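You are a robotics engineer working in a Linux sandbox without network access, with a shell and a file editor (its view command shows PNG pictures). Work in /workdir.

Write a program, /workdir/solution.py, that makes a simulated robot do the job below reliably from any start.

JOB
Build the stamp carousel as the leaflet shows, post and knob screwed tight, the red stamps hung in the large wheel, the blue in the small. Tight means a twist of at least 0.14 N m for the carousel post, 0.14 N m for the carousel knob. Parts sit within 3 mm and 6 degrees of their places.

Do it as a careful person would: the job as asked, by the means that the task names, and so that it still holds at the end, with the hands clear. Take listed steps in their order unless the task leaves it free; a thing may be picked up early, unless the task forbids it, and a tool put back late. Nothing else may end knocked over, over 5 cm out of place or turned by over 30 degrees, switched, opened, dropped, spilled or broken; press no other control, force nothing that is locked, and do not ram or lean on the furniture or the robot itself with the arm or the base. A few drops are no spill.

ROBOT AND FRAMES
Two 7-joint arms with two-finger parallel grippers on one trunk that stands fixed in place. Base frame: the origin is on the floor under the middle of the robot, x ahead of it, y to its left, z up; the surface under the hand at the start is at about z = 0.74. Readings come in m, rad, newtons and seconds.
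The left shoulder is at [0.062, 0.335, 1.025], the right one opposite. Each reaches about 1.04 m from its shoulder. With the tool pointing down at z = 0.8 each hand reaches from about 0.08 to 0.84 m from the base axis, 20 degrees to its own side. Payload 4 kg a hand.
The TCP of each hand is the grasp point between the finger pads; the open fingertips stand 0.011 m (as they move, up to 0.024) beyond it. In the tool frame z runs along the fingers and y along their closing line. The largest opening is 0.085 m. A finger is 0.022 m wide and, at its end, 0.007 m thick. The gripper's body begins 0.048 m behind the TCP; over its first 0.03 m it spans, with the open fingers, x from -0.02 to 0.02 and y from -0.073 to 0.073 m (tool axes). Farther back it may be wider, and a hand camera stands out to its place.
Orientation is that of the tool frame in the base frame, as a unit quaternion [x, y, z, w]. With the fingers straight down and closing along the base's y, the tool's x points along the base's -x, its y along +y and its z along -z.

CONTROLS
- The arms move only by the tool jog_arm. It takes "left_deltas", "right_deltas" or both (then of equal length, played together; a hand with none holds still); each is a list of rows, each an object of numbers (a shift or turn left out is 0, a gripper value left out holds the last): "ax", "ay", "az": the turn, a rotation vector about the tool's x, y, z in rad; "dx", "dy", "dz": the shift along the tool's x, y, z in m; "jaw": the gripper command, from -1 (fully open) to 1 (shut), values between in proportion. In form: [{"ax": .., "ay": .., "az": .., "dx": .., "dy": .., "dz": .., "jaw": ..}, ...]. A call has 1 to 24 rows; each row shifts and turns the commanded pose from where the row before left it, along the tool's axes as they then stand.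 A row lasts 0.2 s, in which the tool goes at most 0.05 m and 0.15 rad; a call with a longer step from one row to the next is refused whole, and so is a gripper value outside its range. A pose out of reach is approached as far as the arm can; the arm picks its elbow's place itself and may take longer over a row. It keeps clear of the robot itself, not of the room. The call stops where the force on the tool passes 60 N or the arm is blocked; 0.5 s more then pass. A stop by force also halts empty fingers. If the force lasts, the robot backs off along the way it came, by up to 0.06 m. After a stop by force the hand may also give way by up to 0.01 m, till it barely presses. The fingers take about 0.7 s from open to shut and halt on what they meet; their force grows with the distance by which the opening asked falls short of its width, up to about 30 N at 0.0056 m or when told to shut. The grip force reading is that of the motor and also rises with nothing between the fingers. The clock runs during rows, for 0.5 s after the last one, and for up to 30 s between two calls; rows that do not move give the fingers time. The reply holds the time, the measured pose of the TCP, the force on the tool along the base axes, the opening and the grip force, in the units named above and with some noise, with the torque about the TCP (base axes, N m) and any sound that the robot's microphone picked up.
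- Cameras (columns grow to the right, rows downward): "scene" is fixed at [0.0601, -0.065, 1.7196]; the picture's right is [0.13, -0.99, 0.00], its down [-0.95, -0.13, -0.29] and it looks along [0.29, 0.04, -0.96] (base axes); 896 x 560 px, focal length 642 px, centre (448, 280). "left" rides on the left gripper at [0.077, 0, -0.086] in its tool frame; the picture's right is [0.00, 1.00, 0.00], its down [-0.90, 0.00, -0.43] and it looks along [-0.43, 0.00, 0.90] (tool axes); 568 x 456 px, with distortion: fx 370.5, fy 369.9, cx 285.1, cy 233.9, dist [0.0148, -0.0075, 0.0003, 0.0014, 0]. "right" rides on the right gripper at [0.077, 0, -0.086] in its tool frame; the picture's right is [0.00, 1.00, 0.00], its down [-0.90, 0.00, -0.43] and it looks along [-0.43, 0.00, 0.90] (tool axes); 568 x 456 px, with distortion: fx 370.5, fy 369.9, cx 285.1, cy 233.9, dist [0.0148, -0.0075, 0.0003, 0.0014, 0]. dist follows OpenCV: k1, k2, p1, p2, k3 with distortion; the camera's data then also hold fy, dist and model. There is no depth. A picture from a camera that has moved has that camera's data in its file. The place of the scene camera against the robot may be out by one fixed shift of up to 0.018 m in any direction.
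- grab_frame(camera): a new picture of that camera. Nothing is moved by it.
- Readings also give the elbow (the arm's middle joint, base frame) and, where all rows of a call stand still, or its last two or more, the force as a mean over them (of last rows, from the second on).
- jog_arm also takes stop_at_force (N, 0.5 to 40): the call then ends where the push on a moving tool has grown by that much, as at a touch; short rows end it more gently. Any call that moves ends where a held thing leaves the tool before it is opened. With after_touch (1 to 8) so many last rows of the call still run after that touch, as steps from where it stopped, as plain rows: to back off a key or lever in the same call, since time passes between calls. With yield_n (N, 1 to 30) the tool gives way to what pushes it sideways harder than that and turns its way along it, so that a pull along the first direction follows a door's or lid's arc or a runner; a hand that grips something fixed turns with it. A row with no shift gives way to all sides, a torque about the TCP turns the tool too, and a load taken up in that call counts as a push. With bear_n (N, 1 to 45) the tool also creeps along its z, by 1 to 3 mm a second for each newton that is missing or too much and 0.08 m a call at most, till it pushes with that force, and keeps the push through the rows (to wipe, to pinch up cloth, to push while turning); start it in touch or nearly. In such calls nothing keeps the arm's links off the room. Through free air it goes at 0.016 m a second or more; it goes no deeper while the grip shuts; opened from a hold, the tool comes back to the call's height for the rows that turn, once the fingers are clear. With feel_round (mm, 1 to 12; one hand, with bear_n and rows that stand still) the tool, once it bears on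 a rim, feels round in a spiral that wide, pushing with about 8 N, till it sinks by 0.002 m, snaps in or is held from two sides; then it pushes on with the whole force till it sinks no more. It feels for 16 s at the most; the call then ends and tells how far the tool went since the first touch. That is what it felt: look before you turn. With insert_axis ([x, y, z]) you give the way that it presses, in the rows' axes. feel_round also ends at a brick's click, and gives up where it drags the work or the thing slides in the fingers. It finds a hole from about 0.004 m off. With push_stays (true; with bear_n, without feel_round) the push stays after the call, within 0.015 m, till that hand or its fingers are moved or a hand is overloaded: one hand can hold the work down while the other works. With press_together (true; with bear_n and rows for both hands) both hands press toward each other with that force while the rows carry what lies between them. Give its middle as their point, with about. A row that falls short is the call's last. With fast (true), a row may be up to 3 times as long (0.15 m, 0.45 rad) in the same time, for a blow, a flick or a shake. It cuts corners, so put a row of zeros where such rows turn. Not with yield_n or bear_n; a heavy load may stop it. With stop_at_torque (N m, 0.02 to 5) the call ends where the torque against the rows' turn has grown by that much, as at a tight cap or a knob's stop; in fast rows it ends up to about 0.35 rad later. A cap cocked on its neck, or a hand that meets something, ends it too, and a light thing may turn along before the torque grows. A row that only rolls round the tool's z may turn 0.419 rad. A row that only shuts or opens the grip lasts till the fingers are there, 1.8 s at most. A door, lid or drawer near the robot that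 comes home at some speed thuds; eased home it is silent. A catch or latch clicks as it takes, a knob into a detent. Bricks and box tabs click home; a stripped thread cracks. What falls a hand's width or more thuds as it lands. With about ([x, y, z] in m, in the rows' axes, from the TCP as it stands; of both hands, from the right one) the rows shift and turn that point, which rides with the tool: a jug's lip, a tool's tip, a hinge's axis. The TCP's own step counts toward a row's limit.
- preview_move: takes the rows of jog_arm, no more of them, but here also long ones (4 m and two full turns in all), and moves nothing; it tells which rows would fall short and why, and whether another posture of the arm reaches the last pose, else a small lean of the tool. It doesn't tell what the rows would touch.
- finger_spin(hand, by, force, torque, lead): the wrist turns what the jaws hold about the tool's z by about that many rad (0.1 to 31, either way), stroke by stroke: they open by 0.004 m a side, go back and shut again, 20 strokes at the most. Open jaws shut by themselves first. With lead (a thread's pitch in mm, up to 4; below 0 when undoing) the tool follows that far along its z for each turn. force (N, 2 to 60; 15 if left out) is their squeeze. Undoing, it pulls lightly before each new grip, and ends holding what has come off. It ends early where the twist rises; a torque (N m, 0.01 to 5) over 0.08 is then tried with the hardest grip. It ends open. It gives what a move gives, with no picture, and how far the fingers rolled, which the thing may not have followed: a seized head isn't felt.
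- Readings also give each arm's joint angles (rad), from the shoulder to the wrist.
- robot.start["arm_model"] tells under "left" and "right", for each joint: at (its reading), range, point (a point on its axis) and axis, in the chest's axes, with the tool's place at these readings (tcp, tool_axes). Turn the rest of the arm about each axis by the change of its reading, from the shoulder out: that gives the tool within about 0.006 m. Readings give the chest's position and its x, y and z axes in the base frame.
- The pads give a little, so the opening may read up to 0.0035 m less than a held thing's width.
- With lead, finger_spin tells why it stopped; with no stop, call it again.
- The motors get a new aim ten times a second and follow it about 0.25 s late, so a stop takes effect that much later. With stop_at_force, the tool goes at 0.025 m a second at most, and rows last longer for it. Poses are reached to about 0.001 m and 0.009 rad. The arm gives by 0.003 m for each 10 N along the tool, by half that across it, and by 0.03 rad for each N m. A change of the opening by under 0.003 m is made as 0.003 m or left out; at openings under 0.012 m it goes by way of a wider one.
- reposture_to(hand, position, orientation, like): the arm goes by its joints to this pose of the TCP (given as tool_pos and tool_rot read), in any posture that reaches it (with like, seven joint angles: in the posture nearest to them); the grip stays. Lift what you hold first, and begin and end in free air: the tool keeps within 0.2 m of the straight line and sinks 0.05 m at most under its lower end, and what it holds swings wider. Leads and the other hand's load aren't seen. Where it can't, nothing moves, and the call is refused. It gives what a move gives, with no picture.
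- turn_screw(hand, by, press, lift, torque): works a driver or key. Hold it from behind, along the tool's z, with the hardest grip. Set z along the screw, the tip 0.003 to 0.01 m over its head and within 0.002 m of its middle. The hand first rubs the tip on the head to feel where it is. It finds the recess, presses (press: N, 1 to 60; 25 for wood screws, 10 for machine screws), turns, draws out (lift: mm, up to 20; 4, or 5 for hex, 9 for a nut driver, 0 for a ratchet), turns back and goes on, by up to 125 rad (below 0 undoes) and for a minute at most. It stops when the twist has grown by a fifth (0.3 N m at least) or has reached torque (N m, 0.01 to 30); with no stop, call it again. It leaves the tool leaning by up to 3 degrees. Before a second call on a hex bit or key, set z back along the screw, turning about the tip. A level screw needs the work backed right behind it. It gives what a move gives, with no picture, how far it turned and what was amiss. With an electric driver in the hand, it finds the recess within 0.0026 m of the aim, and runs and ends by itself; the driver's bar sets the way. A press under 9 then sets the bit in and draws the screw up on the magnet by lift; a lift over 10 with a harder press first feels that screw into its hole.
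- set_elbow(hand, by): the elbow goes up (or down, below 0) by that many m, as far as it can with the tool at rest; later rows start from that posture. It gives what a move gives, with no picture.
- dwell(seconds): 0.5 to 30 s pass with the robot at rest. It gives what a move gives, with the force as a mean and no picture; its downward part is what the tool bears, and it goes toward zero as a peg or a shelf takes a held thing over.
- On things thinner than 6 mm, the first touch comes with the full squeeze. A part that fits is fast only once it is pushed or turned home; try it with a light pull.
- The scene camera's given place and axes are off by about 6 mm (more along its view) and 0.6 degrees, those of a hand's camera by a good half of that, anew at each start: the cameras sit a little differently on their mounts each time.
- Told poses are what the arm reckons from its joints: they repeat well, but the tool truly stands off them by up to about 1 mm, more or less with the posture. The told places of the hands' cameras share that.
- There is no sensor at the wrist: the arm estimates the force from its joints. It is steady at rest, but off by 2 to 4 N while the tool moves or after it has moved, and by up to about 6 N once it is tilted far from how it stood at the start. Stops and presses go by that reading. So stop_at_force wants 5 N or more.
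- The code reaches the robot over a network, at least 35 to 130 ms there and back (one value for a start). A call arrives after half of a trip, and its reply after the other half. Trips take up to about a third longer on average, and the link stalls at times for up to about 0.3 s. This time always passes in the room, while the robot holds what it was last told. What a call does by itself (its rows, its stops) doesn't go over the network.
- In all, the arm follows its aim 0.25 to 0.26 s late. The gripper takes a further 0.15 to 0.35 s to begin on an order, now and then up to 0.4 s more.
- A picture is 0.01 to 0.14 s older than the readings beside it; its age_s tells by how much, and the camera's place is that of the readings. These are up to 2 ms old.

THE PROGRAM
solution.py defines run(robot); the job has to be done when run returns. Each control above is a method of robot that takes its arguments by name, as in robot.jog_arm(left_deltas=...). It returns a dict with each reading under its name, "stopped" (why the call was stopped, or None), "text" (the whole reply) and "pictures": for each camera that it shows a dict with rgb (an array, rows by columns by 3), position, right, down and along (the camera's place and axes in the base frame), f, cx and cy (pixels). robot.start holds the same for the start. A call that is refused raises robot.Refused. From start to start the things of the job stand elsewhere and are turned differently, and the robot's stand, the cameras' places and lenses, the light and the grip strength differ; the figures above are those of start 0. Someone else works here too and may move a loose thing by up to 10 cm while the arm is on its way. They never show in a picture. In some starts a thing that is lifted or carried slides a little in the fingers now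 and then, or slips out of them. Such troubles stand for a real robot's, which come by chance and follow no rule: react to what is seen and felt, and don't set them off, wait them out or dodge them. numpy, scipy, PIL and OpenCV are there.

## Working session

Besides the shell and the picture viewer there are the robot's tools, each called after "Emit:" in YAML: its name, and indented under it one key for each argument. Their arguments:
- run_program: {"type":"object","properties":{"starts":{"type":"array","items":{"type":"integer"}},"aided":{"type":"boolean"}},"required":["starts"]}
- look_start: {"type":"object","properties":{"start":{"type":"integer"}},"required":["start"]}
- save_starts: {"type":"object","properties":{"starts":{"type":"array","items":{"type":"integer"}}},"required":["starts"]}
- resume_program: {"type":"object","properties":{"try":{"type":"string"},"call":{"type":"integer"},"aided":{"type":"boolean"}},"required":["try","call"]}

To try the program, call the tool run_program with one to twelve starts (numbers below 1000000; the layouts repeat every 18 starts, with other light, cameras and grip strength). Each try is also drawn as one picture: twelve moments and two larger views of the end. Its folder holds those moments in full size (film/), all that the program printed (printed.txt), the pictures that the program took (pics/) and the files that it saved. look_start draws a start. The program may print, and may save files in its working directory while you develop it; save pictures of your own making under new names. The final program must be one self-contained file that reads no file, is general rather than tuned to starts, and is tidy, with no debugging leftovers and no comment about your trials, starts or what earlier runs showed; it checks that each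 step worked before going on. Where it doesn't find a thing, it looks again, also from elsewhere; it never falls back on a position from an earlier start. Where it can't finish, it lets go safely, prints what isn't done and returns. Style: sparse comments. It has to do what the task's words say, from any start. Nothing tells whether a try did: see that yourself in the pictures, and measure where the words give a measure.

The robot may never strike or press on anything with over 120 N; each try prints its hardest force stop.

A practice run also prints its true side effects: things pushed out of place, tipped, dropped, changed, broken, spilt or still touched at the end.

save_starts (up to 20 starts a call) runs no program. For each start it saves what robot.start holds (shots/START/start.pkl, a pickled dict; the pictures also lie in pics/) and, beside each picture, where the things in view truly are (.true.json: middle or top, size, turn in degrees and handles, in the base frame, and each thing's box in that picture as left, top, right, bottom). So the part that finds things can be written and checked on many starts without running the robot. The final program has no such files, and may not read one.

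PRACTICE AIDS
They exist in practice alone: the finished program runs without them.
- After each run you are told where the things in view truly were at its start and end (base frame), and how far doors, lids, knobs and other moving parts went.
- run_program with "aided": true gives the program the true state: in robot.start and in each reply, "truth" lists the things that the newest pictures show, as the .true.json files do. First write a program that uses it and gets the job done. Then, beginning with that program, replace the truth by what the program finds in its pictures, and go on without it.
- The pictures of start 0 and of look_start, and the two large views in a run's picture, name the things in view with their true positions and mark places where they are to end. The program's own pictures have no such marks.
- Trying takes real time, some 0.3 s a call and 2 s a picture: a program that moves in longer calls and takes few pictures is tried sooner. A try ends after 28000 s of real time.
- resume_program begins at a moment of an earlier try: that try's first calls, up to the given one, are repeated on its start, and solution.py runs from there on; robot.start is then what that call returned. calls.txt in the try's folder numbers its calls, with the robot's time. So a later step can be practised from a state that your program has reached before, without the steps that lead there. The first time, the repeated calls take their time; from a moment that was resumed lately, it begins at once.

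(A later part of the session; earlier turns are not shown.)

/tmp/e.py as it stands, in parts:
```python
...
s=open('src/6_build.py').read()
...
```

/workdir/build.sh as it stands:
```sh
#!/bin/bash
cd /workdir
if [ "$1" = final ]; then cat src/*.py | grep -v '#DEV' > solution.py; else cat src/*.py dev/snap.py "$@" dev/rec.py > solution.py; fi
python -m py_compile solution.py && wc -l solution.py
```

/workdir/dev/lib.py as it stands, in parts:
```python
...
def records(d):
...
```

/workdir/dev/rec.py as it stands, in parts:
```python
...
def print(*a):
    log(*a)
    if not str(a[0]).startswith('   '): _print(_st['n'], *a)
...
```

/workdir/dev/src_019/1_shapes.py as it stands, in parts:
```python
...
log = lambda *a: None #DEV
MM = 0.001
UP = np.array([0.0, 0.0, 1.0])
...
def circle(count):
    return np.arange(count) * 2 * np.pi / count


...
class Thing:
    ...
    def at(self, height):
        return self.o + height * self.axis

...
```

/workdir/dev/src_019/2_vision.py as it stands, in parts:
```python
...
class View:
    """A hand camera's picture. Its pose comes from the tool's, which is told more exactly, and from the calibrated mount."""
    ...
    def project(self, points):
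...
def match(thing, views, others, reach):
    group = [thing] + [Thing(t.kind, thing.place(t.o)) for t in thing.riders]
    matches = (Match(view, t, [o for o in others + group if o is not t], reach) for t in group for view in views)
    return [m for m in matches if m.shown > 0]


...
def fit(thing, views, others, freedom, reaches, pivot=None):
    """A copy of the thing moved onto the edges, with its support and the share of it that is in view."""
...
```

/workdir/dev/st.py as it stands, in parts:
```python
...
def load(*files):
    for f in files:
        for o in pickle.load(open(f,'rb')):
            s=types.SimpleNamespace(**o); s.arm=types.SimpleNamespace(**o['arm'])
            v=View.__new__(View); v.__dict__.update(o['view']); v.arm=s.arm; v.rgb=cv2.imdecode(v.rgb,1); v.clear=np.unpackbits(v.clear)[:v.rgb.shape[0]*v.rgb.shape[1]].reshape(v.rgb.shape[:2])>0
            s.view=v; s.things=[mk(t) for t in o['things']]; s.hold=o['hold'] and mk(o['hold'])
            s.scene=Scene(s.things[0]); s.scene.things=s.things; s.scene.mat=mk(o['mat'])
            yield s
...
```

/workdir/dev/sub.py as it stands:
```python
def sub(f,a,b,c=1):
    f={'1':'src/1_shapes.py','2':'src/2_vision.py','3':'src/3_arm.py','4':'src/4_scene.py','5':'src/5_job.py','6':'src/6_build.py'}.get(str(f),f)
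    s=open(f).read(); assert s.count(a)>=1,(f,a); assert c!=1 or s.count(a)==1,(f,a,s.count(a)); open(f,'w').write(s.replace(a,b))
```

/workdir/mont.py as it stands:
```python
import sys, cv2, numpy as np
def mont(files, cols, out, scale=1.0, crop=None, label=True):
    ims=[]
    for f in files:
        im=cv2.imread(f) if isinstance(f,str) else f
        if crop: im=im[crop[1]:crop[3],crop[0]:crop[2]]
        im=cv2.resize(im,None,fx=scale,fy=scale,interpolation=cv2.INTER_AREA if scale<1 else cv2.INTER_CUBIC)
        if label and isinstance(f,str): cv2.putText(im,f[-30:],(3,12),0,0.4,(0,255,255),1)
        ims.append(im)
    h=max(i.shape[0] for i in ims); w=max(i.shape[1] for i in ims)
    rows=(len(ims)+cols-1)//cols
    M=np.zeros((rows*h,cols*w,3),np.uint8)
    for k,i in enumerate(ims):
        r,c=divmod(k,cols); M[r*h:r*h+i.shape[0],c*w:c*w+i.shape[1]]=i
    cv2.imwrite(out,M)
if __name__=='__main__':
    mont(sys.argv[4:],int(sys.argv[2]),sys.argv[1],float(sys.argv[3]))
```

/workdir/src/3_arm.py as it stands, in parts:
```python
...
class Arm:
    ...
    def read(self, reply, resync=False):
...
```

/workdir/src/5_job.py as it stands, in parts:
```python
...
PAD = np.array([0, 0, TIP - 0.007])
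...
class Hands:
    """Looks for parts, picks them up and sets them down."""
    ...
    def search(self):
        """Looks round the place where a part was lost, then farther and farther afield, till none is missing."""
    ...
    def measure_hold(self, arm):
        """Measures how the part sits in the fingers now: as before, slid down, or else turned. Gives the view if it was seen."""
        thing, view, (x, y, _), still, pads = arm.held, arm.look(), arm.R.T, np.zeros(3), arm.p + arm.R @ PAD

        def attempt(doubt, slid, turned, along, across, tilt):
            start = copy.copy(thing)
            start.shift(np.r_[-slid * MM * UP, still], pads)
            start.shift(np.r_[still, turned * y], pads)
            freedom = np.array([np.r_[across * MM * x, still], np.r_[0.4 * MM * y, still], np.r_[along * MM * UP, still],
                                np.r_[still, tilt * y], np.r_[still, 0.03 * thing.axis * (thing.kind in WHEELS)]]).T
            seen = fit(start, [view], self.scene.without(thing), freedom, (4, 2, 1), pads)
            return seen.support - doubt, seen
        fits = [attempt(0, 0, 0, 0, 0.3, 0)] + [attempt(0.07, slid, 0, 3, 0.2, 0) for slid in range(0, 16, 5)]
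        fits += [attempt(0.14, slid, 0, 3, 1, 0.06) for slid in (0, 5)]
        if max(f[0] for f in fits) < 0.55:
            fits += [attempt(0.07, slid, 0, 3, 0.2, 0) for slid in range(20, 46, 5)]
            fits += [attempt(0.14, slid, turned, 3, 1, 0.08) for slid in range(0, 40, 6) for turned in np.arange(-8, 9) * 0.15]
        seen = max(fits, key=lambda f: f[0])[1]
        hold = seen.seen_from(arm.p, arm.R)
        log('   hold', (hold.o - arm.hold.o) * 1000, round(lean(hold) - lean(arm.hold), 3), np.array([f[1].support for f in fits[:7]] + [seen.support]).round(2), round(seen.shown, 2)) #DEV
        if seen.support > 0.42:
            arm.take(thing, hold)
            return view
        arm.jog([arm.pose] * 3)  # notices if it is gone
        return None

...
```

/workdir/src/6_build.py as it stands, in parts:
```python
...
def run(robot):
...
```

View /workdir/view/a.png

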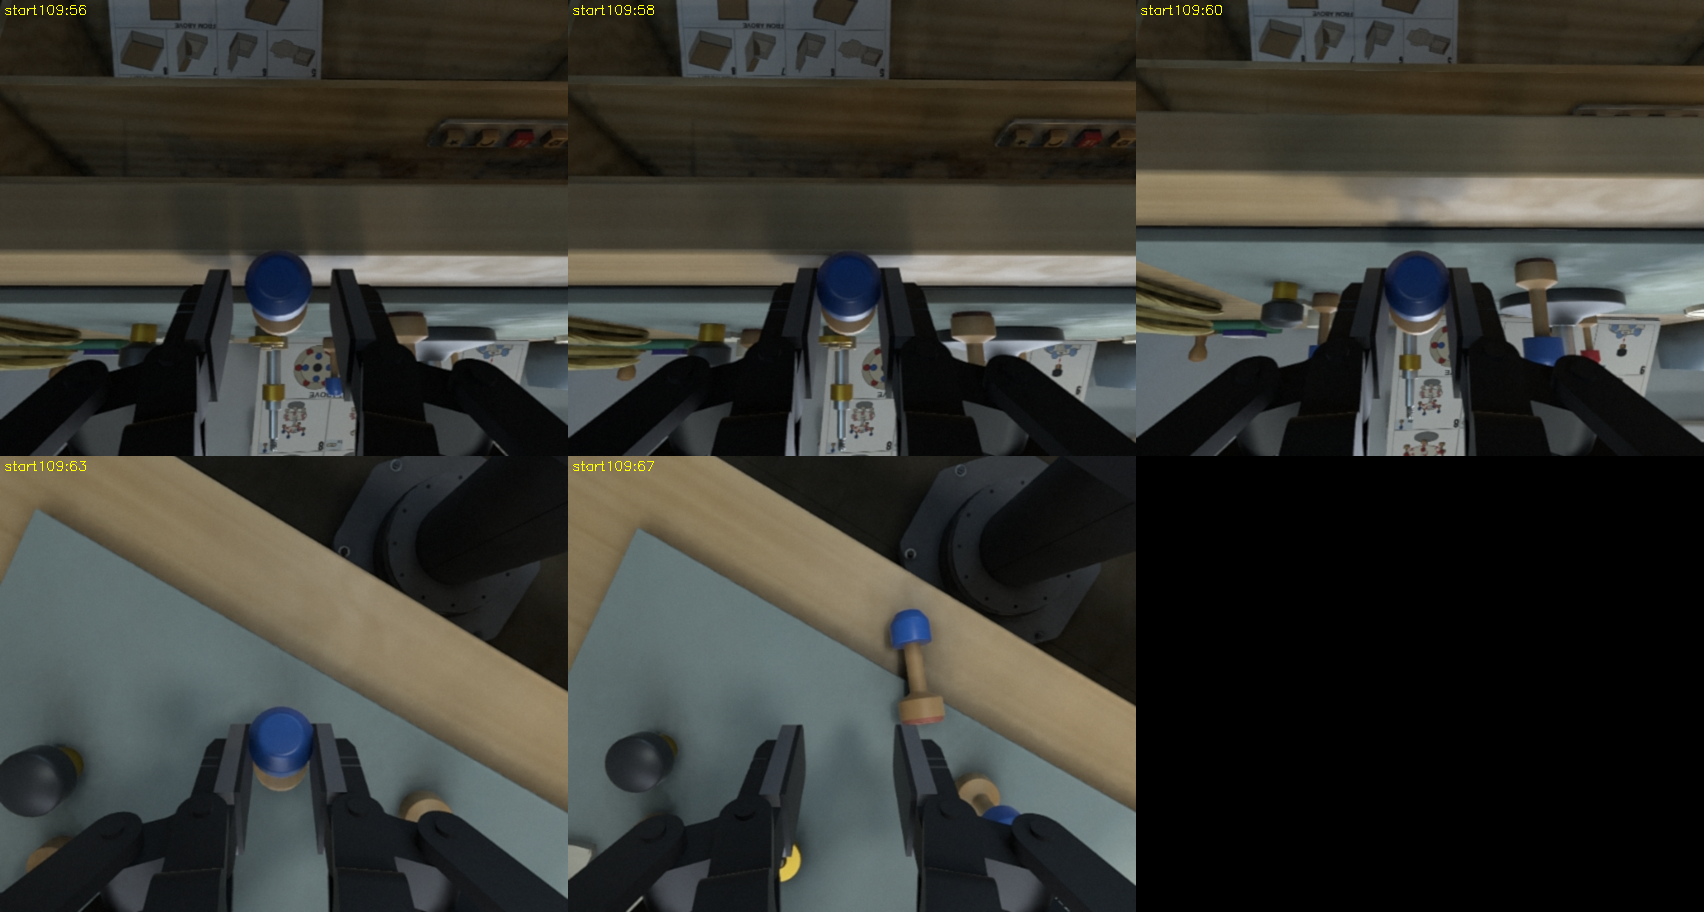

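```bash
cd /workdir && cat dev/rec.py dev/snap.py dev/lib.py dev/cur.py dev/fake.py; ls runs/019_start109 | head -30; ls dev; nproc; free -g
```

```text
# ---- dev recorder
import pickle as _pk, time as _tm
np.set_printoptions(precision=3, suppress=True, linewidth=200)
_log = open('log.txt', 'w'); _print = print; _st = {'n': 0, 't': 0}
def log(*a):
    _print('%4d %4.0f' % (_st['n'], _st['t']), *a, file=_log, flush=True)
def print(*a):
    log(*a)
    if not str(a[0]).startswith('   '): _print(_st['n'], *a)
class _Rec:
    def __init__(s, robot):
        s._r = robot; s.start = robot.start; s.Refused = robot.Refused; s._f = open('rec.pkl', 'wb'); s._put('start', {}, robot.start); s.t0=_tm.time()
    def _put(s, name, k, r):
        r = dict(r)
        if r.get('pictures'): r['pictures'] = {c: dict(P, rgb=cv2.imencode('.png', P['rgb'])[1]) for c, P in r['pictures'].items()}
        _pk.dump((name, k, r), s._f); s._f.flush()
    def __getattr__(s, name):
        f = getattr(s._r, name)
        def g(**k):
            t=_tm.time(); _st['n'] += 1
            try: r = f(**k)
            except s.Refused as e:
                s._put(name, k, {'refused': str(e)}); print('REFUSED', name, str(e)[:200]); raise
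            r['real'] = _tm.time()-t; _st['t'] = r.get('time', _st['t'])
            s._put(name, k, r)
            for l in r['text'].split('\n'):
                if name != 'grab_frame' and not l.startswith(('time', 'left_', 'right_', 'chest', 'left joints', 'right joints', 'every row', 'truth', 'stopped')): log('      |', l[:260])
            return r
        return g
_run = run
def run(robot):
    r = _Rec(robot)
    _run(r)
    _print('real', round(_tm.time()-r.t0), 'cpu', round(_tm.process_time()))


# ---- dev snapshots
import sys as _sys, types as _ty, pickle as _pk2
_m = _sys.modules['snap'] = _ty.ModuleType('snap')
for _c in (Thing, Scene, Arm, Builder):
    _c.__module__ = 'snap'; setattr(_m, _c.__name__, _c)
def _snap(B):
    keep = B.robot, [a.reply for a in B.arms]
    for x in [B] + B.arms: x.robot = None
    for a in B.arms: a.reply = None
    try: _pk2.dump(B, open('B_%d.pkl' % _st['n'], 'wb'))
    finally:
        for x in [B] + B.arms: x.robot = keep[0]
        for a, r in zip(B.arms, keep[1]): a.reply = r
def _hook(name):
    f = getattr(Builder, name)
    def g(B, *a, **k):
        _snap(B); return f(B, *a, **k)
    setattr(Builder, name, g)
for _n in ('shift', 'search', 'set_down', 'mount', 'hang', 'review'): _hook(_n)
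import pickle,json,time,sys,glob,re
import numpy as np, cv2
sys.path.insert(0,'/workdir')
from mont import mont
np.set_printoptions(precision=3, suppress=True, linewidth=220)
def records(d):
    out=[]
    with open(d+'/rec.pkl','rb') as f:
        while True:
            try: n,k,r=pickle.load(f)
            except Exception: break
            if r.get('pictures'): r['pictures']={c:dict(P,rgb=cv2.imdecode(P['rgb'],1)) for c,P in r['pictures'].items()}
            out.append((n,k,r))
    return out
def kind_of(t): return [x for x in('red','blue','washer','large','small','post','knob') if x in t['name']][0]
def truth0(n):
    T={}
    for c in('scene','left','right'):
        for t in json.load(open(f'/workdir/shots/{n%18}/pics/000_{c}.true.json'))['things']: T[tuple(t['centre'])]=t
    return list(T.values())
exec(open('dev/lib.py').read())
exec(''.join(open(f).read() for f in sorted(glob.glob('src/*.py'))))
log=print
import types
sys.modules['snap']=types.ModuleType('snap'); sys.modules['snap'].__dict__.update(View=View,Thing=Thing,Scene=Scene,Arm=Arm,Builder=Builder)
def state(name):
    B=pickle.load(open('runs/%s/B_%s.pkl'%tuple(name.rsplit('_',1)),'rb'))
    class Rb:
        start=records('runs/'+name.rsplit('_',1)[0])[0][2]
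        class Refused(Exception): pass
    fresh=Builder(Rb)
    for k,v in fresh.__dict__.items(): B.__dict__.setdefault(k,v)
    for a,f in zip(B.arms,fresh.arms):
        for k,v in f.__dict__.items(): a.__dict__.setdefault(k,v)
    return B
def view_of(B,R,i):
    side=R[i][1]['camera']; arm=[a for a in B.arms if a.side==side][0]
    j=i
    while side+'_tool_pos' not in R[j][2]: j-=1
    a=copy.copy(arm); a.held=None; a.read(R[j][2],True); v=View(R[i][2]['pictures'][side],a); return v
"""Kinematic stand-in: the survey pictures come from a recording, the rest is skipped."""
exec(open('dev/lib.py').read())
exec(''.join(open(f).read() for f in sorted(glob.glob('src/*.py'))))
log=print
d=sys.argv[1]; R=records(d)
class Rb:
    start=R[0][2]
    class Refused(Exception): pass
B=Builder(Rb)
arms={a.side:a for a in B.arms}; pics=[]; last=R[0][2]
for nm,k,r in R[1:]:
    if nm=='grab_frame': pics.append((last,r['pictures'][k['camera']]))
    elif 'left_tool_pos' in r: last=r
def look(a):
    r,P=pics.pop(0); a.read(r,True); return View(P,a)
Arm.look=look; Arm.can=lambda *a:True
def mv(a,*path,**k): a.pose=path[-1]; a.p=a.pose[:3]; a.R=frame(a.pose); return True
Arm.move=mv
t=time.time(); B.survey(); print(time.time()-t)
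n=int(d.split('start')[1]); T=truth0(n); H={'red':.062,'blue':.062,'washer':.005,'knob':.033,'post':.114,'large':.022,'small':.022}
E=[]
for t in B.scene.loose():
    c=t.at(H[t.kind]/2); e=[(c-x['centre'])*1000 for x in T if any(k in x['name'] for k in H) and 'foot' not in x['name'] and kind_of(x)==t.kind]
    if e: e=min(e,key=np.linalg.norm); E+=[e]*bool(np.linalg.norm(e)<30)
E=np.array(E); print('ERR',len(E),E.mean(0),E.std(0),np.abs(E).max(0),'support',np.mean([t.support for t in B.scene.loose()]))
B_100.pkl
B_108.pkl
B_126.pkl
B_134.pkl
B_155.pkl
B_179.pkl
B_197.pkl
B_215.pkl
B_233.pkl
B_251.pkl
B_270.pkl
B_279.pkl
B_288.pkl
B_305.pkl
B_329.pkl
B_351.pkl
B_377.pkl
B_394.pkl
B_40.pkl
B_412.pkl
B_430.pkl
B_448.pkl
B_473.pkl
B_483.pkl
B_60.pkl
B_68.pkl
B_78.pkl
calls.txt
film
film.png
B_012_start9_41.pkl
cur.py
e1.py
e2.py
e3.py
e4.py
fake.py
inject.py
lib.py
meas.py
mk_wheelset.py
pic.py
rec.py
replay.py
res.pkl
s1.py
scen.py
snap.py
spins.py
src_014
src_016
src_019
st.py
st010a.pkl
st010b.pkl
sub.py
t_cal.py
t_det.py
t_drag.py
t_hold.py
t_hold2.py
t_insp.py
t_leaf.py
t_route.py
t_search.py
t_spots.py
t_stale.py
t_tipped.py
t_vivid.py
t_wheel.py
t_wheel2.py
tr.py
upto.py
v0.py
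v010.py
v012.py
v013.py
wheelset.pkl
x_kin.py
x_knob.py
x_lib.py
x_lib2.py
2
               total        used        free      shared  buff/cache   available
Mem:               3           0           3           0           0           3
Swap:              0           0           0
```

```bash
cd /workdir && cat dev/replay.py; cat dev/t_hold2.py | head -60; ls runs; du -sh runs; df -h . | tail -1
```

```text
"""Replays a recorded run with the code that made it and dumps the states at chosen hooks."""
exec(open('dev/lib.py').read())
exec(open(sys.argv[1]).read())
import copy as _c
def dump_state(B,arm,view,extra):
    v=dict(view.__dict__); v.pop('arm')
    th=[dict(t.__dict__) for t in B.scene.things]
    return dict(view=v,things=th,held=B.scene.things.index(arm.held) if arm.held else None,hold=arm.hold and dict(arm.hold.__dict__),
        arm=dict(side=arm.side,p=arm.p,R=arm.R,eye=arm.eye,bias=arm.bias,opening=arm.opening,pose=arm.pose),mat=dict(B.scene.mat.__dict__),call=st['i'],truth=R[st['i']][2].get('truth'),**extra)
out=[]
for d in sys.argv[3:]:
    R=records(d); st={'i':0}
    class Rb:
        start=R[0][2]
        class Refused(Exception): pass
        def __getattr__(s,name):
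            def g(**k):
                st['i']+=1
                if st['i']>=len(R): raise KeyboardInterrupt
                n,kk,r=R[st['i']]; assert n==name,(st,n,name)
                if 'refused' in r: raise s.Refused(r['refused'])
                return r
            return g
    _ch,_si=Hands.check_hold,Hands.sight
    def ch(B,arm,view):
        out.append(_c.deepcopy(dump_state(B,arm,view,dict(what='hold',run=d)))); _ch(B,arm,view)
    def si(B,arm,thing,leeway):
        look=arm.look
        def lk():
            v=look(); out.append(_c.deepcopy(dump_state(B,arm,v,dict(what='sight',run=d,target=B.scene.things.index(thing))))); return v
        arm.look=lk
        try: return _si(B,arm,thing,leeway)
        finally: del arm.look
    Hands.check_hold,Hands.sight=ch,si
    _p=print; print=lambda *a:None
    try: run(Rb())
    except (KeyboardInterrupt,AssertionError) as e: _p('end',e)
    print=_p; Hands.check_hold,Hands.sight=_ch,_si
    print(d,st,len(R),len(out))
for o in out: o['view']['rgb']=cv2.imencode('.png',o['view']['rgb'])[1]; o['view']['clear']=np.packbits(o['view']['clear'])
pickle.dump(out,open(sys.argv[2],'wb'))
exec(open('dev/st.py').read())
ims=[]
for s in load('dev/st010a.pkl','dev/st010b.pkl'):
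    if s.what!='hold' or (s.run[-1],s.call) not in [('2',323),('2',212),('2',356),('2',228),('7',68),('3',361)]: continue
    t=s.things[s.held]; tr=true_of(s,t)
    x,y,z=s.arm.R.T; still=np.zeros(3); fs=[]
    for zs in (0.0001,0.003):
        fr=np.array([np.r_[0.0002*x,still],np.r_[0.0007*y,still],np.r_[zs*UP,still]]).T
        f=fit(t,[s.view],s.scene.without(t),fr,(5,3,1.5,1)); fs.append(f)
        print(s.run[-1],s.call,t.kind,((f.o-t.o)@s.arm.R*1000).round(1),round(float(f.support),2))
    ims.append(draw(s,fs,scale=2,size=140))
sheet(ims,'a')
002_start2
003_start0
004_start0
005_start3
006_start3
007_start3
008_start17
008_start5
008_start8
009_start0
009_start1
009_start12
009_start13
009_start15
009_start4
009_start6
009_start9
010_start0
010_start2
010_start3
010_start7
011_start3
012_start13
012_start2
012_start7
012_start9
013_start18
013_start25
013_start5
013_start9
014_start1
014_start12
014_start17
014_start25
014_start3
014_start4
014_start6
014_start8
015_start1
015_start10
015_start11
015_start14
015_start15
015_start16
015_start17
015_start43
016_start11
016_start14
016_start15
016_start3
017_start11
017_start15
017_start2
017_start3
018_start11
018_start14
018_start2
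018_start3
019_start100
019_start101
019_start102
019_start103
019_start104
019_start105
019_start106
019_start107
019_start108
019_start109
019_start110
019_start111
5.8G	runs
/dev/vda        252G  7.5G   74G  10% /
```

```bash
cd /workdir && python - <<'EOF'
import glob,re,numpy as np
n=0
for f in sorted(glob.glob('runs/01[4-9]_*/log.txt')):
    kind=None
    for l in open(f):
        m=re.search(r'(pick|drag) (\w+) (left|right) \[(.*?)\]',l)
        if m: kind=m.group(2); tilt=float(m.group(4).split()[-1])
        m=re.match(r'\s*(\d+)\s+\d+\s+hold \[(.*?)\] (\S+) \[(.*?)\] (\S+)',l)
        if m:
            n+=1
            d=np.array(m.group(2).split(),float); s=np.array(m.group(4).split(),float)
            if np.linalg.norm(d)>1.5 or abs(float(m.group(3)))>0.03 or s[0]<0.55: print(f[5:-8],m.group(1),kind,tilt,d.round(1),m.group(3),s,m.group(5))
print(n)
EOF
```

```text
014_start1 329 washer 0.0 [-0.2  0.  -5.1] -0.0 [0.27 0.82 0.15 0.16 0.1  0.83 0.15] 0.58
014_start12 139 large 0.0 [0.  0.1 2.8] 0.0 [0.47 0.8  0.8  0.8  0.42 0.8  0.8 ] 0.52
014_start12 347 blue 0.0 [-0.2 -0.   3.6] 0.0 [0.62 0.79 0.79 0.79 0.79 0.78 0.78] 0.52
014_start17 213 red 0.0 [-0.   0.7  2.3] 0.0 [0.68 0.76 0.76 0.76 0.14 0.76 0.75] 0.49
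014_start17 316 small 0.0 [ 0.2 -0.6  6.1] -0.0 [0.23 0.74 0.74 0.74 0.73 0.75 0.75] 0.55
014_start17 371 blue 0.0 [-0.2 -0.1  1.7] 0.0 [0.75 0.83 0.83 0.83 0.13 0.84 0.84] 0.5
014_start25 111 red 0.0 [-0.1  0.3  3.9] -0.0 [0.54 0.77 0.77 0.78 0.77 0.79 0.79] 0.51
014_start6 85 washer 0.0 [-1.7 -0.2 -0. ] -0.0 [0.77 0.82 0.16 0.16 0.14 0.83 0.52] 0.6
014_start6 369 blue 0.0 [-0.1 -0.   3.1] -0.0 [0.65 0.82 0.82 0.82 0.17 0.83 0.83] 0.49
014_start8 95 large 0.0 [-0.1  0.1  3.8] 0.0 [0.34 0.81 0.81 0.81 0.37 0.81 0.82] 0.55
015_start1 62 blue -0.8 [4.1 0.1 2.1] -0.092 [0.57 0.58 0.59 0.58 0.58 0.67 0.73] 0.52
015_start10 131 red -0.0 [-0.1  0.   3.1] 0.0 [0.61 0.81 0.79 0.81 0.14 0.82 0.82] 0.52
015_start10 252 post 0.0 [-0.  -0.  14.3] 0.0 [0.07 0.07 0.45 0.51 0.56 0.11 0.46] 0.26
015_start15 162 red -0.0 [-0.2 -0.1  1.7] -0.0 [0.74 0.81 0.82 0.82 0.12 0.83 0.83] 0.48
015_start43 134 red -0.0 [-0.2 -0.   5.8] 0.0 [0.26 0.82 0.82 0.82 0.82 0.83 0.84] 0.51
015_start43 250 post 0.0 [ 0.3 -0.2 -0. ] -0.0 [0.27 0.28 0.28 0.28 0.11 0.31 0.33] 0.17
016_start14 297 red -0.8 [ 7.4 -1.6  6.4] -0.17 [0.51 0.6  0.59 0.2  0.16 0.62 0.79 0.79] 0.55
016_start15 85 blue -0.8 [0.9 0.2 3.3] -0.048 [0.53 0.56 0.57 0.58 0.58 0.8  0.78 0.8 ] 0.55
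016_start3 289 knob 0.4 [ 0.4 -0.6 -1.3] -0.16 [0.51 0.58 0.57 0.42 0.43 0.6  0.62 0.69] 0.42
016_start3 501 post 0.0 [ 0.   0.1 23.3] -0.0 [0.08 0.45 0.45 0.49 0.71 0.45 0.45 0.71] 0.38
016_start3 806 small 0.0 [ 3.9  0.1 -4. ] -0.043 [0.55 0.63 0.61 0.33 0.17 0.76 0.67 0.76] 0.46
019_start101 189 red -0.0 [-0.1  0.2  5.2] 0.0 [0.56 0.84 0.84 0.83 0.83 0.84 0.84 0.84] 0.55
019_start101 207 post 0.0 [-0.4  0.  28. ] 0.0 [0.1  0.1  0.35 0.36 0.36 0.12 0.38 0.63] 0.4
019_start101 470 knob 0.0 [ 1.5 -0.1 -0. ] 0.0 [0.44 0.46 0.46 0.32 0.19 0.55 0.49 0.44] 0.54
019_start101 501 knob -0.6 [-2.7  0.2  2. ] 0.062 [0.68 0.75 0.76 0.08 0.01 0.84 0.84 0.84] 0.56
019_start102 159 red 0.3 [-16.2   1.1  -2.4] 0.258 [0.5  0.5  0.5  0.49 0.49 0.48 0.52 0.75] 0.58
019_start102 501 knob 0.0 [ 0.2 -0.   3.4] 0.0 [0.62 0.82 0.82 0.81 0.24 0.82 0.82 0.82] 0.57
019_start103 86 knob 0.6 [-3.1 -0.7  2.4] 0.291 [0.48 0.48 0.47 0.49 0.47 0.7  0.7  0.7 ] 0.56
019_start106 94 large 0.0 [-0.   0.   3.6] 0.0 [0.36 0.84 0.84 0.84 0.35 0.84 0.84 0.84] 0.53
019_start107 227 red -0.2 [0.4 0.3 2. ] 0.0 [0.62 0.7  0.7  0.17 0.17 0.7  0.7  0.7 ] 0.52
019_start109 60 blue -0.8 [-24.4   0.3 -35.1] 1.103 [0.49 0.5  0.48 0.39 0.13 0.57 0.39 0.65] 0.58
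019_start109 63 blue -0.8 [ 5.  -0.1  2. ] -0.227 [0.32 0.32 0.3  0.34 0.35 0.54 0.53 0.55] 0.51
1021
```

```bash
cd /workdir && cat dev/inject.py; cat > dev/replay2.py <<'EOF'
"""python dev/replay2.py srcdir extra.py|- out.pkl runs... : replays and dumps the state at each measure_hold."""
exec(open('dev/lib.py').read())
exec(''.join(open(f).read() for f in sorted(glob.glob(sys.argv[1]+'/*.py'))))
if sys.argv[2]!='-': exec(open(sys.argv[2]).read())
import types
m=sys.modules['snap']=types.ModuleType('snap')
for c in (Thing,Scene,Arm,Builder): c.__module__='snap'; setattr(m,c.__name__,c)
out=[]
_mh=Hands.measure_hold
def mh(B,arm):
    keep=B.robot,[a.reply for a in B.arms]
    for x in [B]+B.arms: x.robot=None
    for a in B.arms: a.reply=None
    s=pickle.dumps(B)
    for x in [B]+B.arms: x.robot=keep[0]
    for a,r in zip(B.arms,keep[1]): a.reply=r
    n,k,r=R[st['i']+1]
    P=dict(r['pictures'][arm.side]); P['rgb']=cv2.imencode('.png',P['rgb'])[1]
    out.append(dict(run=d,call=st['i']+1,B=s,side=arm.side,pic=P,truth=r.get('truth')))
    return _mh(B,arm)
Hands.measure_hold=mh
_p=print
for d in sys.argv[4:]:
    R=records(d); st={'i':0}
    class Rb:
        start=R[0][2]
        class Refused(Exception): pass
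        def __getattr__(s,name):
            def g(**k):
                st['i']+=1
                if st['i']>=len(R): raise KeyboardInterrupt
                n,kk,r=R[st['i']]; assert n==name,(st,n,name)
                if 'refused' in r: raise s.Refused(r['refused'])
                return r
            return g
    print=lambda *a:None
    try: run(Rb())
    except (KeyboardInterrupt,AssertionError) as e: _p('end',e)
    _p(d,st,len(R),len(out),flush=True); del R
pickle.dump(out,open(sys.argv[3],'wb'))
EOF
export OMP_NUM_THREADS=1 OPENBLAS_NUM_THREADS=1
(time python dev/replay2.py dev/src_019 - dev/holds_a.pkl runs/019_start10[0-5] > /tmp/a.txt 2>&1) 2>/tmp/ta.txt &
(time python dev/replay2.py dev/src_019 - dev/holds_b.pkl runs/019_start10[6-9] runs/019_start11[01] > /tmp/b.txt 2>&1) 2>/tmp/tb.txt; wait; cat /tmp/a.txt /tmp/b.txt /tmp/ta.txt
```

```text
# ---- dev: lets go of parts on purpose
_rng = None; _drops = {}; _send = Arm.send; _travel = Hands.travel; _plan = {}
def _tr(B, arm, goal, then=(), opening=None):
    global _rng
    if _rng is None: _rng = np.random.default_rng(int(B.scene.base.o[0] * 1e7) + int(B.scene.base.o[1] * 1e7 + 1e7))
    _plan.clear()
    if arm.held and _drops.get(arm.held.kind, 0) < INJECT[arm.held.kind][0] and _rng.random() < INJECT[arm.held.kind][1]:
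        _plan['share'] = _rng.random()
    try: return _travel(B, arm, goal, then, opening)
    finally: _plan.clear()
_move = Arm.move
def _mv(arm, *path, stride=0.045, opening=None, **o):
    if arm.held and 'share' in _plan:
        poses = [pose for a, b in zip((arm.pose, *path), path) for pose in (*between(a, [b], stride, 0.135), b)]
        k = int(_plan.pop('share') * len(poses)); first = max(0, k - 12)
        _drops[arm.held.kind] = _drops.get(arm.held.kind, 0) + 1
        for i in range(0, first, 24): arm.jog(poses[i:min(first, i + 24)])
        part = poses[first:k + 3]; rows = arm.rows(part); rows[k - first]['jaw'] = jaw(arm.opening + 0.008)
        print('INJECT', arm.held.kind, poses[k])
        arm.send(rows + [{}] * 2); arm.send([{'jaw': 1}]); arm.read(arm.robot.dwell(seconds=2), resync=True)
        if arm.dropped: raise Mishap('the %s slipped out of the fingers' % NAMES[arm.held.kind])
        return _move(arm, path[-1], stride=stride)
    return _move(arm, *path, stride=stride, opening=opening, **o)
Arm.move = _mv; Hands.travel = _tr
INJECT = {'washer': (2, 0.5), 'large': (1, 0.6), 'small': (1, 0.6), 'red': (2, 0.3), 'blue': (2, 0.5), 'post': (1, 0.8), 'knob': (1, 0.8)}
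runs/019_start100 {'i': 424} 425 39
runs/019_start101 {'i': 545} 546 84
runs/019_start102 {'i': 781} 782 129
runs/019_start103 {'i': 424} 425 166
runs/019_start104 {'i': 412} 413 203
runs/019_start105 {'i': 406} 407 237
runs/019_start106 {'i': 432} 433 36
runs/019_start107 {'i': 429} 430 72
runs/019_start108 {'i': 498} 499 114
runs/019_start109 {'i': 484} 485 155
runs/019_start110 {'i': 409} 410 191
runs/019_start111 {'i': 409} 410 228

real	6m42.557s
user	6m39.212s
sys	0m1.422s
```

```bash
cd /workdir && export OMP_NUM_THREADS=1 OPENBLAS_NUM_THREADS=1
(python dev/replay2.py dev/src_016 dev/inject.py dev/holds_c.pkl runs/016_start* > /tmp/c.txt 2>&1 &) 
cat > dev/t_hold3.py <<'EOF'
exec(open('dev/cur.py').read())
H={'red':.062,'blue':.062,'washer':.005,'knob':.033,'post':.114,'large':.022,'small':.022}
def events(*fs):
    for f in fs:
        for e in pickle.load(open(f,'rb')):
            B=pickle.loads(e['B']); arm=[a for a in B.arms if a.side==e['side']][0]
            P=dict(e['pic'],rgb=cv2.imdecode(e['pic']['rgb'],1))
            yield e,B,arm,View(P,arm)
def err(e,t):
    tr=e['truth'] or []
    if isinstance(tr,dict): tr=tr.get('things',tr)
    c=t.at(H[t.kind]/2); ds=[(c-x['centre'])*1000 for x in tr if t.kind in x['name'] and 'foot' not in x['name']]
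    return min(ds,key=np.linalg.norm) if ds else np.full(3,np.nan)
def draw(view,ts,name,scale=3,size=110):
    ims=[]
    for t in ts:
        im=cv2.resize(view.rgb,None,fx=scale,fy=scale,interpolation=cv2.INTER_CUBIC)
        im=np.clip(im*(110/im.mean()),0,255).astype(np.uint8)
        for m in match(t,[view],[],1.2):
            for p,o,s in zip(view.project(m.points),m.offset,m.strength):
                g=s*np.exp(-(o/m.reach)**2); cv2.circle(im,tuple(int(v) for v in (p+.5)*scale),2,(int(255*(1-g)),int(255*g),0),-1)
        ims.append(im[(300-size)*scale:(300+size)*scale,(285-size)*scale:(285+size)*scale])
    return np.hstack(ims)
if __name__=='__main__':
    rows=[]
    for e,B,arm,view in events('dev/holds_a.pkl','dev/holds_b.pkl'):
        if (e['run'][-3:],e['call']) not in [('109',60),('102',159),('101',470),('103',86)]: continue
        t=arm.held; before=copy.copy(t); arm.look=lambda:view; arm.jog=lambda *a:None
        B.measure_hold(arm)
        print(e['run'],e['call'],err(e,before),err(e,t))
        x,y,_=arm.R.T; still=np.zeros(3)
        f=fit(before,[view],[],np.array([np.r_[1*MM*x,still],np.r_[1*MM*y,still],np.r_[3*MM*UP,still],np.r_[still,0.06*y],np.r_[still,0.03*x]]).T,(4,2,1),arm.p+arm.R@PAD)
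        print('   free',f.support,err(e,f))
        rows.append(draw(view,[before,f,t],'a',2))
    cv2.imwrite('view/a.png',np.vstack(rows)[...,::-1])
EOF
python dev/t_hold3.py
```

```text
   hold [ 1.544 -0.094 -0.   ] 0.0 [0.44 0.46 0.46 0.32 0.19 0.55 0.49 0.44] 0.54
runs/019_start101 470 [0.12  0.572 3.601] [1.663 0.666 3.614]
   free 0.5521311705051927 [ 2.915  0.699 10.133]
   hold [-16.195   1.141  -2.367] 0.258 [0.5  0.5  0.5  0.49 0.49 0.48 0.52 0.75] 0.58
runs/019_start102 159 [ 1.891 -0.165  0.002] [ 0.743  8.086 -3.565]
   free 0.5629171656417725 [ 0.345  1.242 -0.887]
   hold [-3.103 -0.73   2.382] 0.291 [0.48 0.48 0.47 0.49 0.47 0.7  0.7  0.7 ] 0.56
runs/019_start103 86 [0.882 0.292 0.192] [0.066 0.279 0.99 ]
   free 0.7490216197556261 [-0.116 -0.054  0.36 ]
   hold [-24.372   0.314 -35.054] 1.103 [0.49 0.5  0.48 0.39 0.13 0.57 0.39 0.65] 0.58
runs/019_start109 60 [0.323 0.436 0.265] [10.059  0.926 14.978]
   free 0.5875411284625123 [ 0.414 -0.459  0.501]
```

View /workdir/view/a.png

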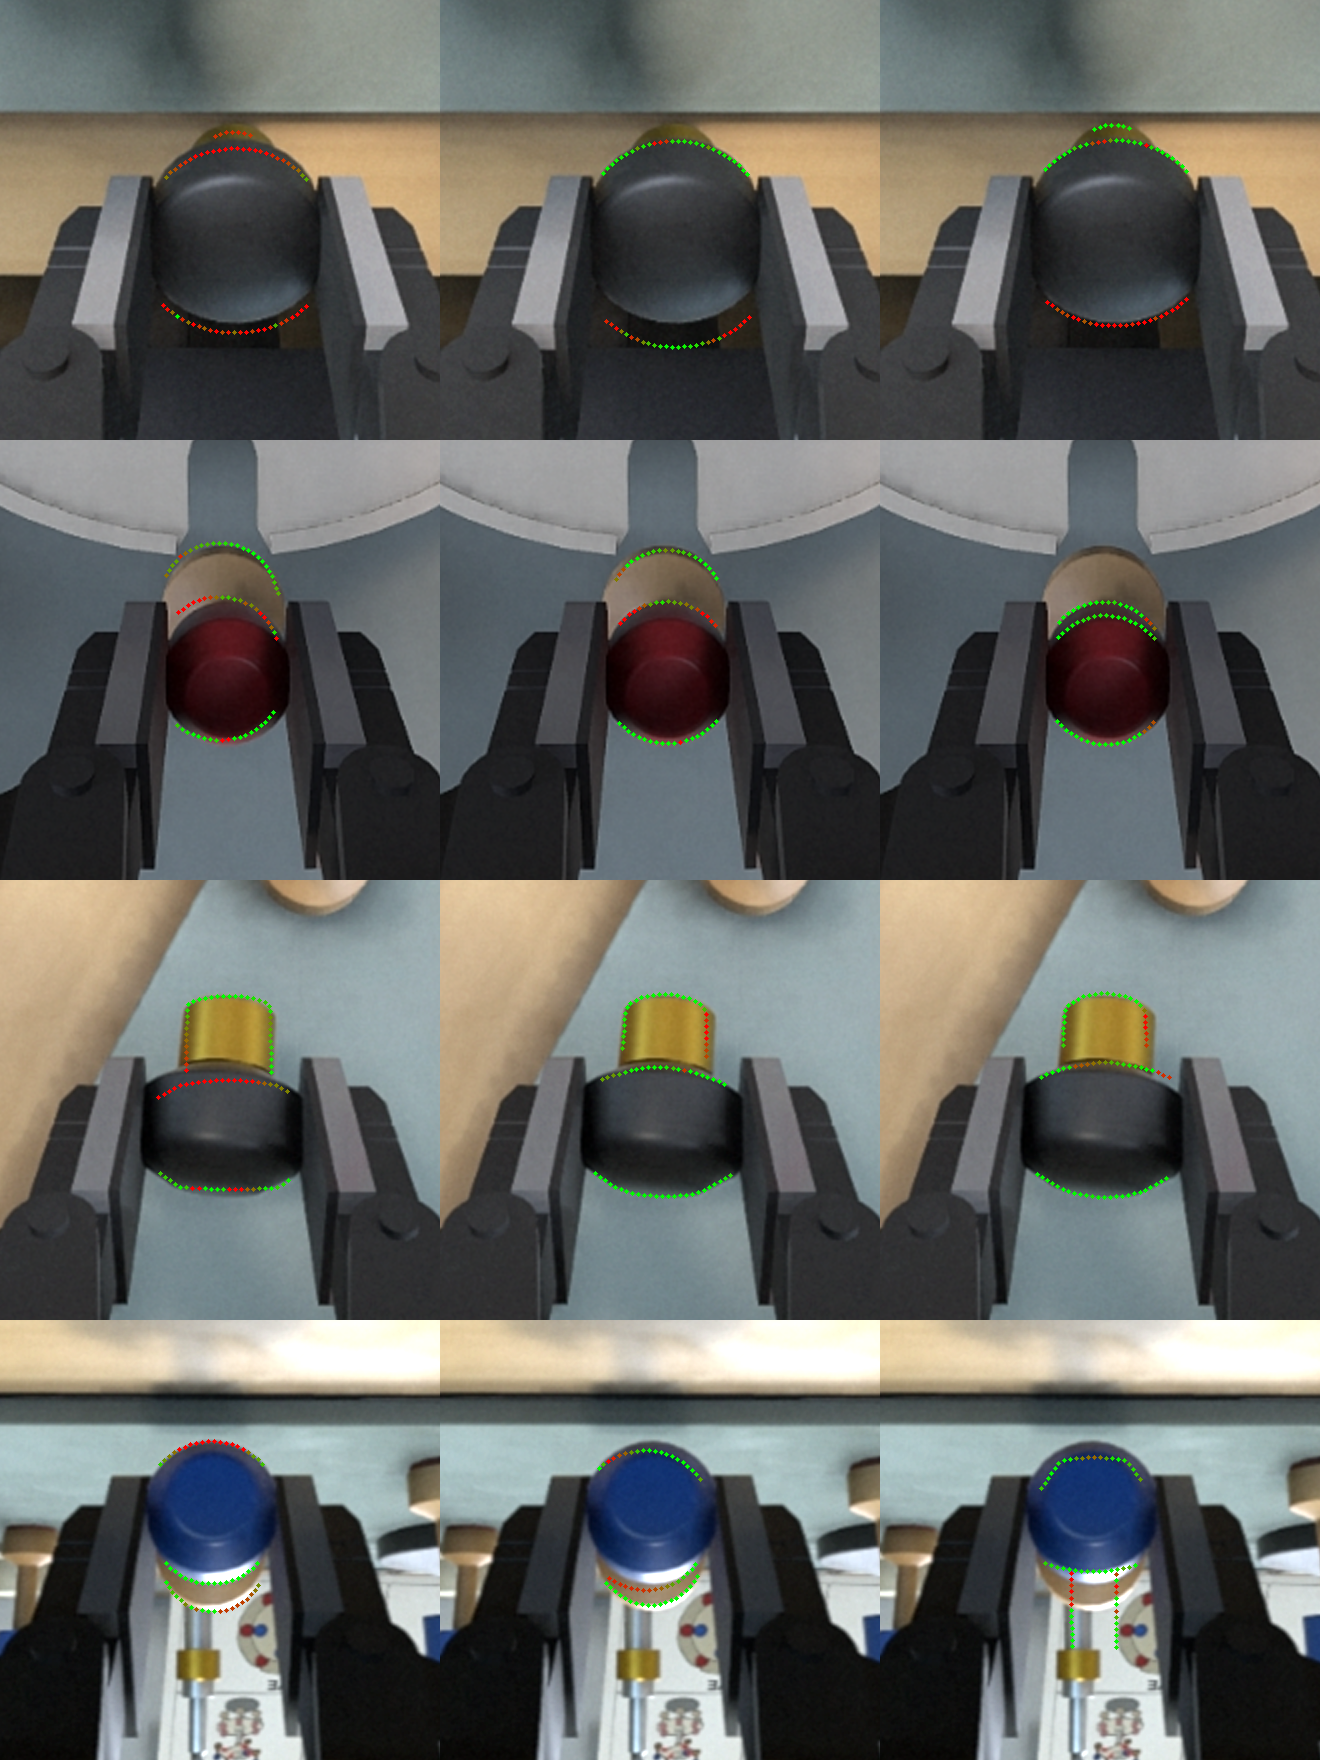

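```bash
cd /workdir && export OMP_NUM_THREADS=1 OPENBLAS_NUM_THREADS=1 && cat > /tmp/e.py <<'EOF'
exec(open('dev/sub.py').read())
sub(5,"        if max(f[0] for f in fits) < 0.55:","        if fits[0][0] < 0.4 and max(f[0] for f in fits) < 0.55:")
sub(5,"fits += [attempt(0.14, slid, turned, 3, 1, 0.08) for slid in range(0, 40, 6) for turned in np.arange(-8, 9) * 0.15]","fits += [attempt(0.14 + 0.015 * abs(k), slid, 0.15 * k, 3, 1, 0.08) for slid in range(0, 40, 6) for k in range(-8, 9)]")
EOF
python /tmp/e.py; sleep 200; cat /tmp/c.txt; cat > dev/t_hold4.py <<'EOF'
__name__='x'; exec(open('dev/t_hold3.py').read())
lines=[]; log=lambda *a: lines.append(a)
n=0
for e,B,arm,view in events(*sys.argv[1:]):
    t=arm.held; before=copy.copy(t); arm.look=lambda:view; arm.jog=lambda *a:None
    v=B.measure_hold(arm); n+=1
    a,b=err(e,before),err(e,t)
    if v is None or np.linalg.norm(b)>2.6 or np.linalg.norm(a)>2.6: print(e['run'][5:],e['call'],t.kind,a.round(1),b.round(1),v is not None,lines[-1][2:])
print(n)
EOF
python dev/t_hold4.py dev/holds_a.pkl dev/holds_b.pkl
```

```text
runs/016_start11 {'i': 528} 529 22
Traceback (most recent call last):
  File "/workdir/dev/replay2.py", line 37, in <module>
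    try: run(Rb())
         ~~~^^^^^^
  File "<string>", line 1551, in run
  File "<string>", line 1534, in do
  File "<string>", line 1519, in persist
  File "<string>", line 1202, in recover
  File "/workdir/dev/replay2.py", line 18, in mh
    P=dict(r['pictures'][arm.side]); P['rgb']=cv2.imencode('.png',P['rgb'])[1]
           ~~~~~~~~~~~~~^^^^^^^^^^
KeyError: 'left'
019_start101 189 red [ 0.3 -0.2  5.7] [0.5 0.  0.5] True (np.float64(0.0), array([0.56, 0.84, 0.84, 0.83, 0.83, 0.84, 0.84, 0.84]), np.float64(0.55))
019_start101 207 post [ 0.5  3.3 37.3] [0.6 3.2 9.3] True (np.float64(0.0), array([0.1 , 0.1 , 0.35, 0.36, 0.36, 0.12, 0.38, 0.63]), np.float64(0.4))
019_start101 211 post [2.  3.7 8.8] [1.9 3.7 8.8] True (np.float64(0.0), array([0.68, 0.68, 0.68, 0.68, 0.15, 0.7 , 0.69, 0.68]), np.float64(0.4))
019_start101 266 post [ 4.2 -0.3  9.8] [ 4.2 -0.2  9.8] True (np.float64(0.0), array([0.7 , 0.71, 0.71, 0.71, 0.23, 0.71, 0.71, 0.7 ]), np.float64(0.25))
019_start101 270 post [0.9 3.8 9.6] [1.1 3.8 9.6] True (np.float64(-0.0), array([0.65, 0.63, 0.64, 0.64, 0.64, 0.66, 0.66, 0.65]), np.float64(0.25))
019_start101 275 post [1.4 4.2 9.4] [1.3 4.  9.4] True (np.float64(-0.0), array([0.66, 0.64, 0.66, 0.66, 0.21, 0.68, 0.66, 0.66]), np.float64(0.25))
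019_start101 279 post [1.  4.4 7.3] [0.4 3.1 7.3] True (np.float64(0.0), array([0.61, 0.63, 0.63, 0.63, 0.13, 0.65, 0.64, 0.61]), np.float64(0.27))
019_start101 283 post [1.3 3.6 5.2] [0.8 2.4 5.2] True (np.float64(-0.0), array([0.61, 0.63, 0.63, 0.19, 0.2 , 0.67, 0.67, 0.61]), np.float64(0.25))
019_start101 286 post [0.7 2.3 3.1] [0.3 1.1 3.1] True (np.float64(-0.0), array([0.63, 0.63, 0.63, 0.18, 0.18, 0.65, 0.65, 0.63]), np.float64(0.25))
019_start101 290 post [0.  1.4 3.1] [-0.   1.1  3.1] True (np.float64(-0.0), array([0.62, 0.62, 0.62, 0.62, 0.14, 0.71, 0.74, 0.62]), np.float64(0.26))
019_start101 470 knob [0.1 0.6 3.6] [1.7 0.7 3.6] True (np.float64(0.0), array([0.44, 0.46, 0.46, 0.32, 0.19, 0.55, 0.49, 0.44]), np.float64(0.54))
019_start102 160 red [ 0.7  8.1 -3.6] [ 0.5  8.1 -3.6] True (np.float64(0.0), array([0.79, 0.79, 0.79, 0.75, 0.77, 0.78, 0.67, 0.79]), np.float64(0.58))
019_start102 164 red [ 1.   6.5 -4.8] [ 0.9  6.5 -4.8] True (np.float64(0.0), array([0.74, 0.78, 0.74, 0.75, 0.75, 0.78, 0.77, 0.74]), np.float64(0.58))
019_start102 501 knob [ 0.2 -0.2  4.2] [ 0.3 -0.4  0.8] True (np.float64(0.0), array([0.62, 0.82, 0.82, 0.81, 0.24, 0.82, 0.82, 0.82]), np.float64(0.57))
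019_start106 94 large [-0.9 -0.3  4.7] [-0.9 -0.2  1.2] True (np.float64(0.0), array([0.36, 0.84, 0.84, 0.84, 0.35, 0.84, 0.84, 0.84]), np.float64(0.53))
019_start106 175 red [-0.1 -0.3  2.8] [-0.9 -0.6  2.8] True (np.float64(-0.0), array([0.58, 0.63, 0.63, 0.63, 0.19, 0.63, 0.64, 0.58]), np.float64(0.49))
019_start107 227 red [ 0.8 -0.9  2.4] [ 0.9 -0.7  0.3] True (np.float64(0.0), array([0.62, 0.7 , 0.7 , 0.17, 0.17, 0.7 , 0.7 , 0.7 ]), np.float64(0.52))
019_start109 63 blue [16.   9.3 -2.1] [11.9  6.9  4.6] True (np.float64(-0.227), array([0.32, 0.32, 0.3 , 0.34, 0.35, 0.54, 0.53, 0.55]), np.float64(0.51))
019_start109 100 blue [-2.3  1.1  0.5] [-2.4  1.2  0.5] True (np.float64(0.0), array([0.73, 0.73, 0.74, 0.29, 0.29, 0.75, 0.75, 0.73]), np.float64(0.16))
465
```

```bash
cd /workdir && ./build.sh && python - <<'EOF'
import glob,re,numpy as np
for f in sorted(glob.glob('runs/01[3-9]_*/log.txt')):
    L=open(f).read().split('\n'); base=None; inj=False; tg=None
    for i,l in enumerate(L):
        m=re.search(r'eye left .* base \[(.*?)\]',l)
        if m: base=np.array(m.group(1).split(),float)/1000
        if 'INJECT' in l or 'SCEN' in l: inj=True
        if '   grip ' in l: tg=float(l.split()[1]); inj=False
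        if 'slipped out' in l or 'slid in' in l:
            p=None
            for l2 in L[i:i+4]:
                m=re.search(r'search 0 \[.*?\] \[(.*?)\]',l2)
                if m: p=np.array(m.group(1).split(),float); break
            if not inj: print(f[5:-8],l.strip()[:70],'dt',float(l.split()[1])-tg, None if p is None else ('r',round(np.hypot(*(p-base)[:2])*1000),'z',p[2]))
EOF
ls -d runs/01[3-9]_* | wc -l
```

```text
1677 solution.py
014_start12 116  171 Trouble: the large wheel slipped out of the fingers. dt 4.0 ('r', 195, 'z', np.float64(0.782))
014_start12 421  807 Trouble: the blue stamp slipped out of the fingers. dt 13.0 ('r', 129, 'z', np.float64(0.963))
014_start17 126  185 Trouble: the red stamp slipped out of the fingers. dt 7.0 ('r', 158, 'z', np.float64(0.82))
014_start17 292  567 Trouble: the small wheel slipped out of the fingers. dt 4.0 ('r', 243, 'z', np.float64(0.784))
014_start25 668 1420 Trouble: the blue stamp slipped out of the fingers. dt 10.0 ('r', 130, 'z', np.float64(0.926))
014_start6 403  866 Trouble: the blue stamp slipped out of the fingers. dt 9.0 ('r', 131, 'z', np.float64(0.874))
014_start8 113  205 Trouble: the red stamp slipped out of the fingers. dt 37.0 ('r', 352, 'z', np.float64(0.88))
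015_start17 180  290 Trouble: the red stamp slipped out of the fingers. dt 11.0 ('r', 98, 'z', np.float64(0.873))
015_start43 91  135 Trouble: the large wheel slipped out of the fingers. dt 4.0 ('r', 214, 'z', np.float64(0.782))
016_start15 236  355 Trouble: the red stamp slipped out of the fingers. dt 8.0 ('r', 129, 'z', np.float64(0.874))
019_start101 206  311 Trouble: the post slid in the fingers. dt 6.0 None
019_start101 473  868 Trouble: the knob slipped out of the fingers. dt 8.0 ('r', 175, 'z', np.float64(0.893))
019_start102 141  203 Trouble: the red stamp slipped out of the fingers. dt 9.0 ('r', 100, 'z', np.float64(0.858))
019_start102 191  264 Trouble: the red stamp slipped out of the fingers. dt 6.0 ('r', 152, 'z', np.float64(0.829))
019_start102 246  334 Trouble: the red stamp slipped out of the fingers. dt 8.0 ('r', 128, 'z', np.float64(0.874))
019_start102 506  984 Trouble: the knob slipped out of the fingers. dt 144.0 ('r', 1, 'z', np.float64(0.998))
019_start105 360  672 Trouble: the knob slipped out of the fingers. dt 4.0 ('r', 285, 'z', np.float64(0.802))
019_start106 135  187 Trouble: the red stamp slipped out of the fingers. dt 7.0 ('r', 251, 'z', np.float64(0.879))
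019_start106 390  694 Trouble: the knob slipped out of the fingers. dt 6.0 ('r', 167, 'z', np.float64(0.882))
019_start107 312  586 Trouble: the blue stamp slipped out of the fingers. dt 5.0 ('r', 280, 'z', np.float64(0.829))
019_start108 293  415 Trouble: the red stamp slipped out of the fingers. dt 6.0 ('r', 223, 'z', np.float64(0.874))
44
```

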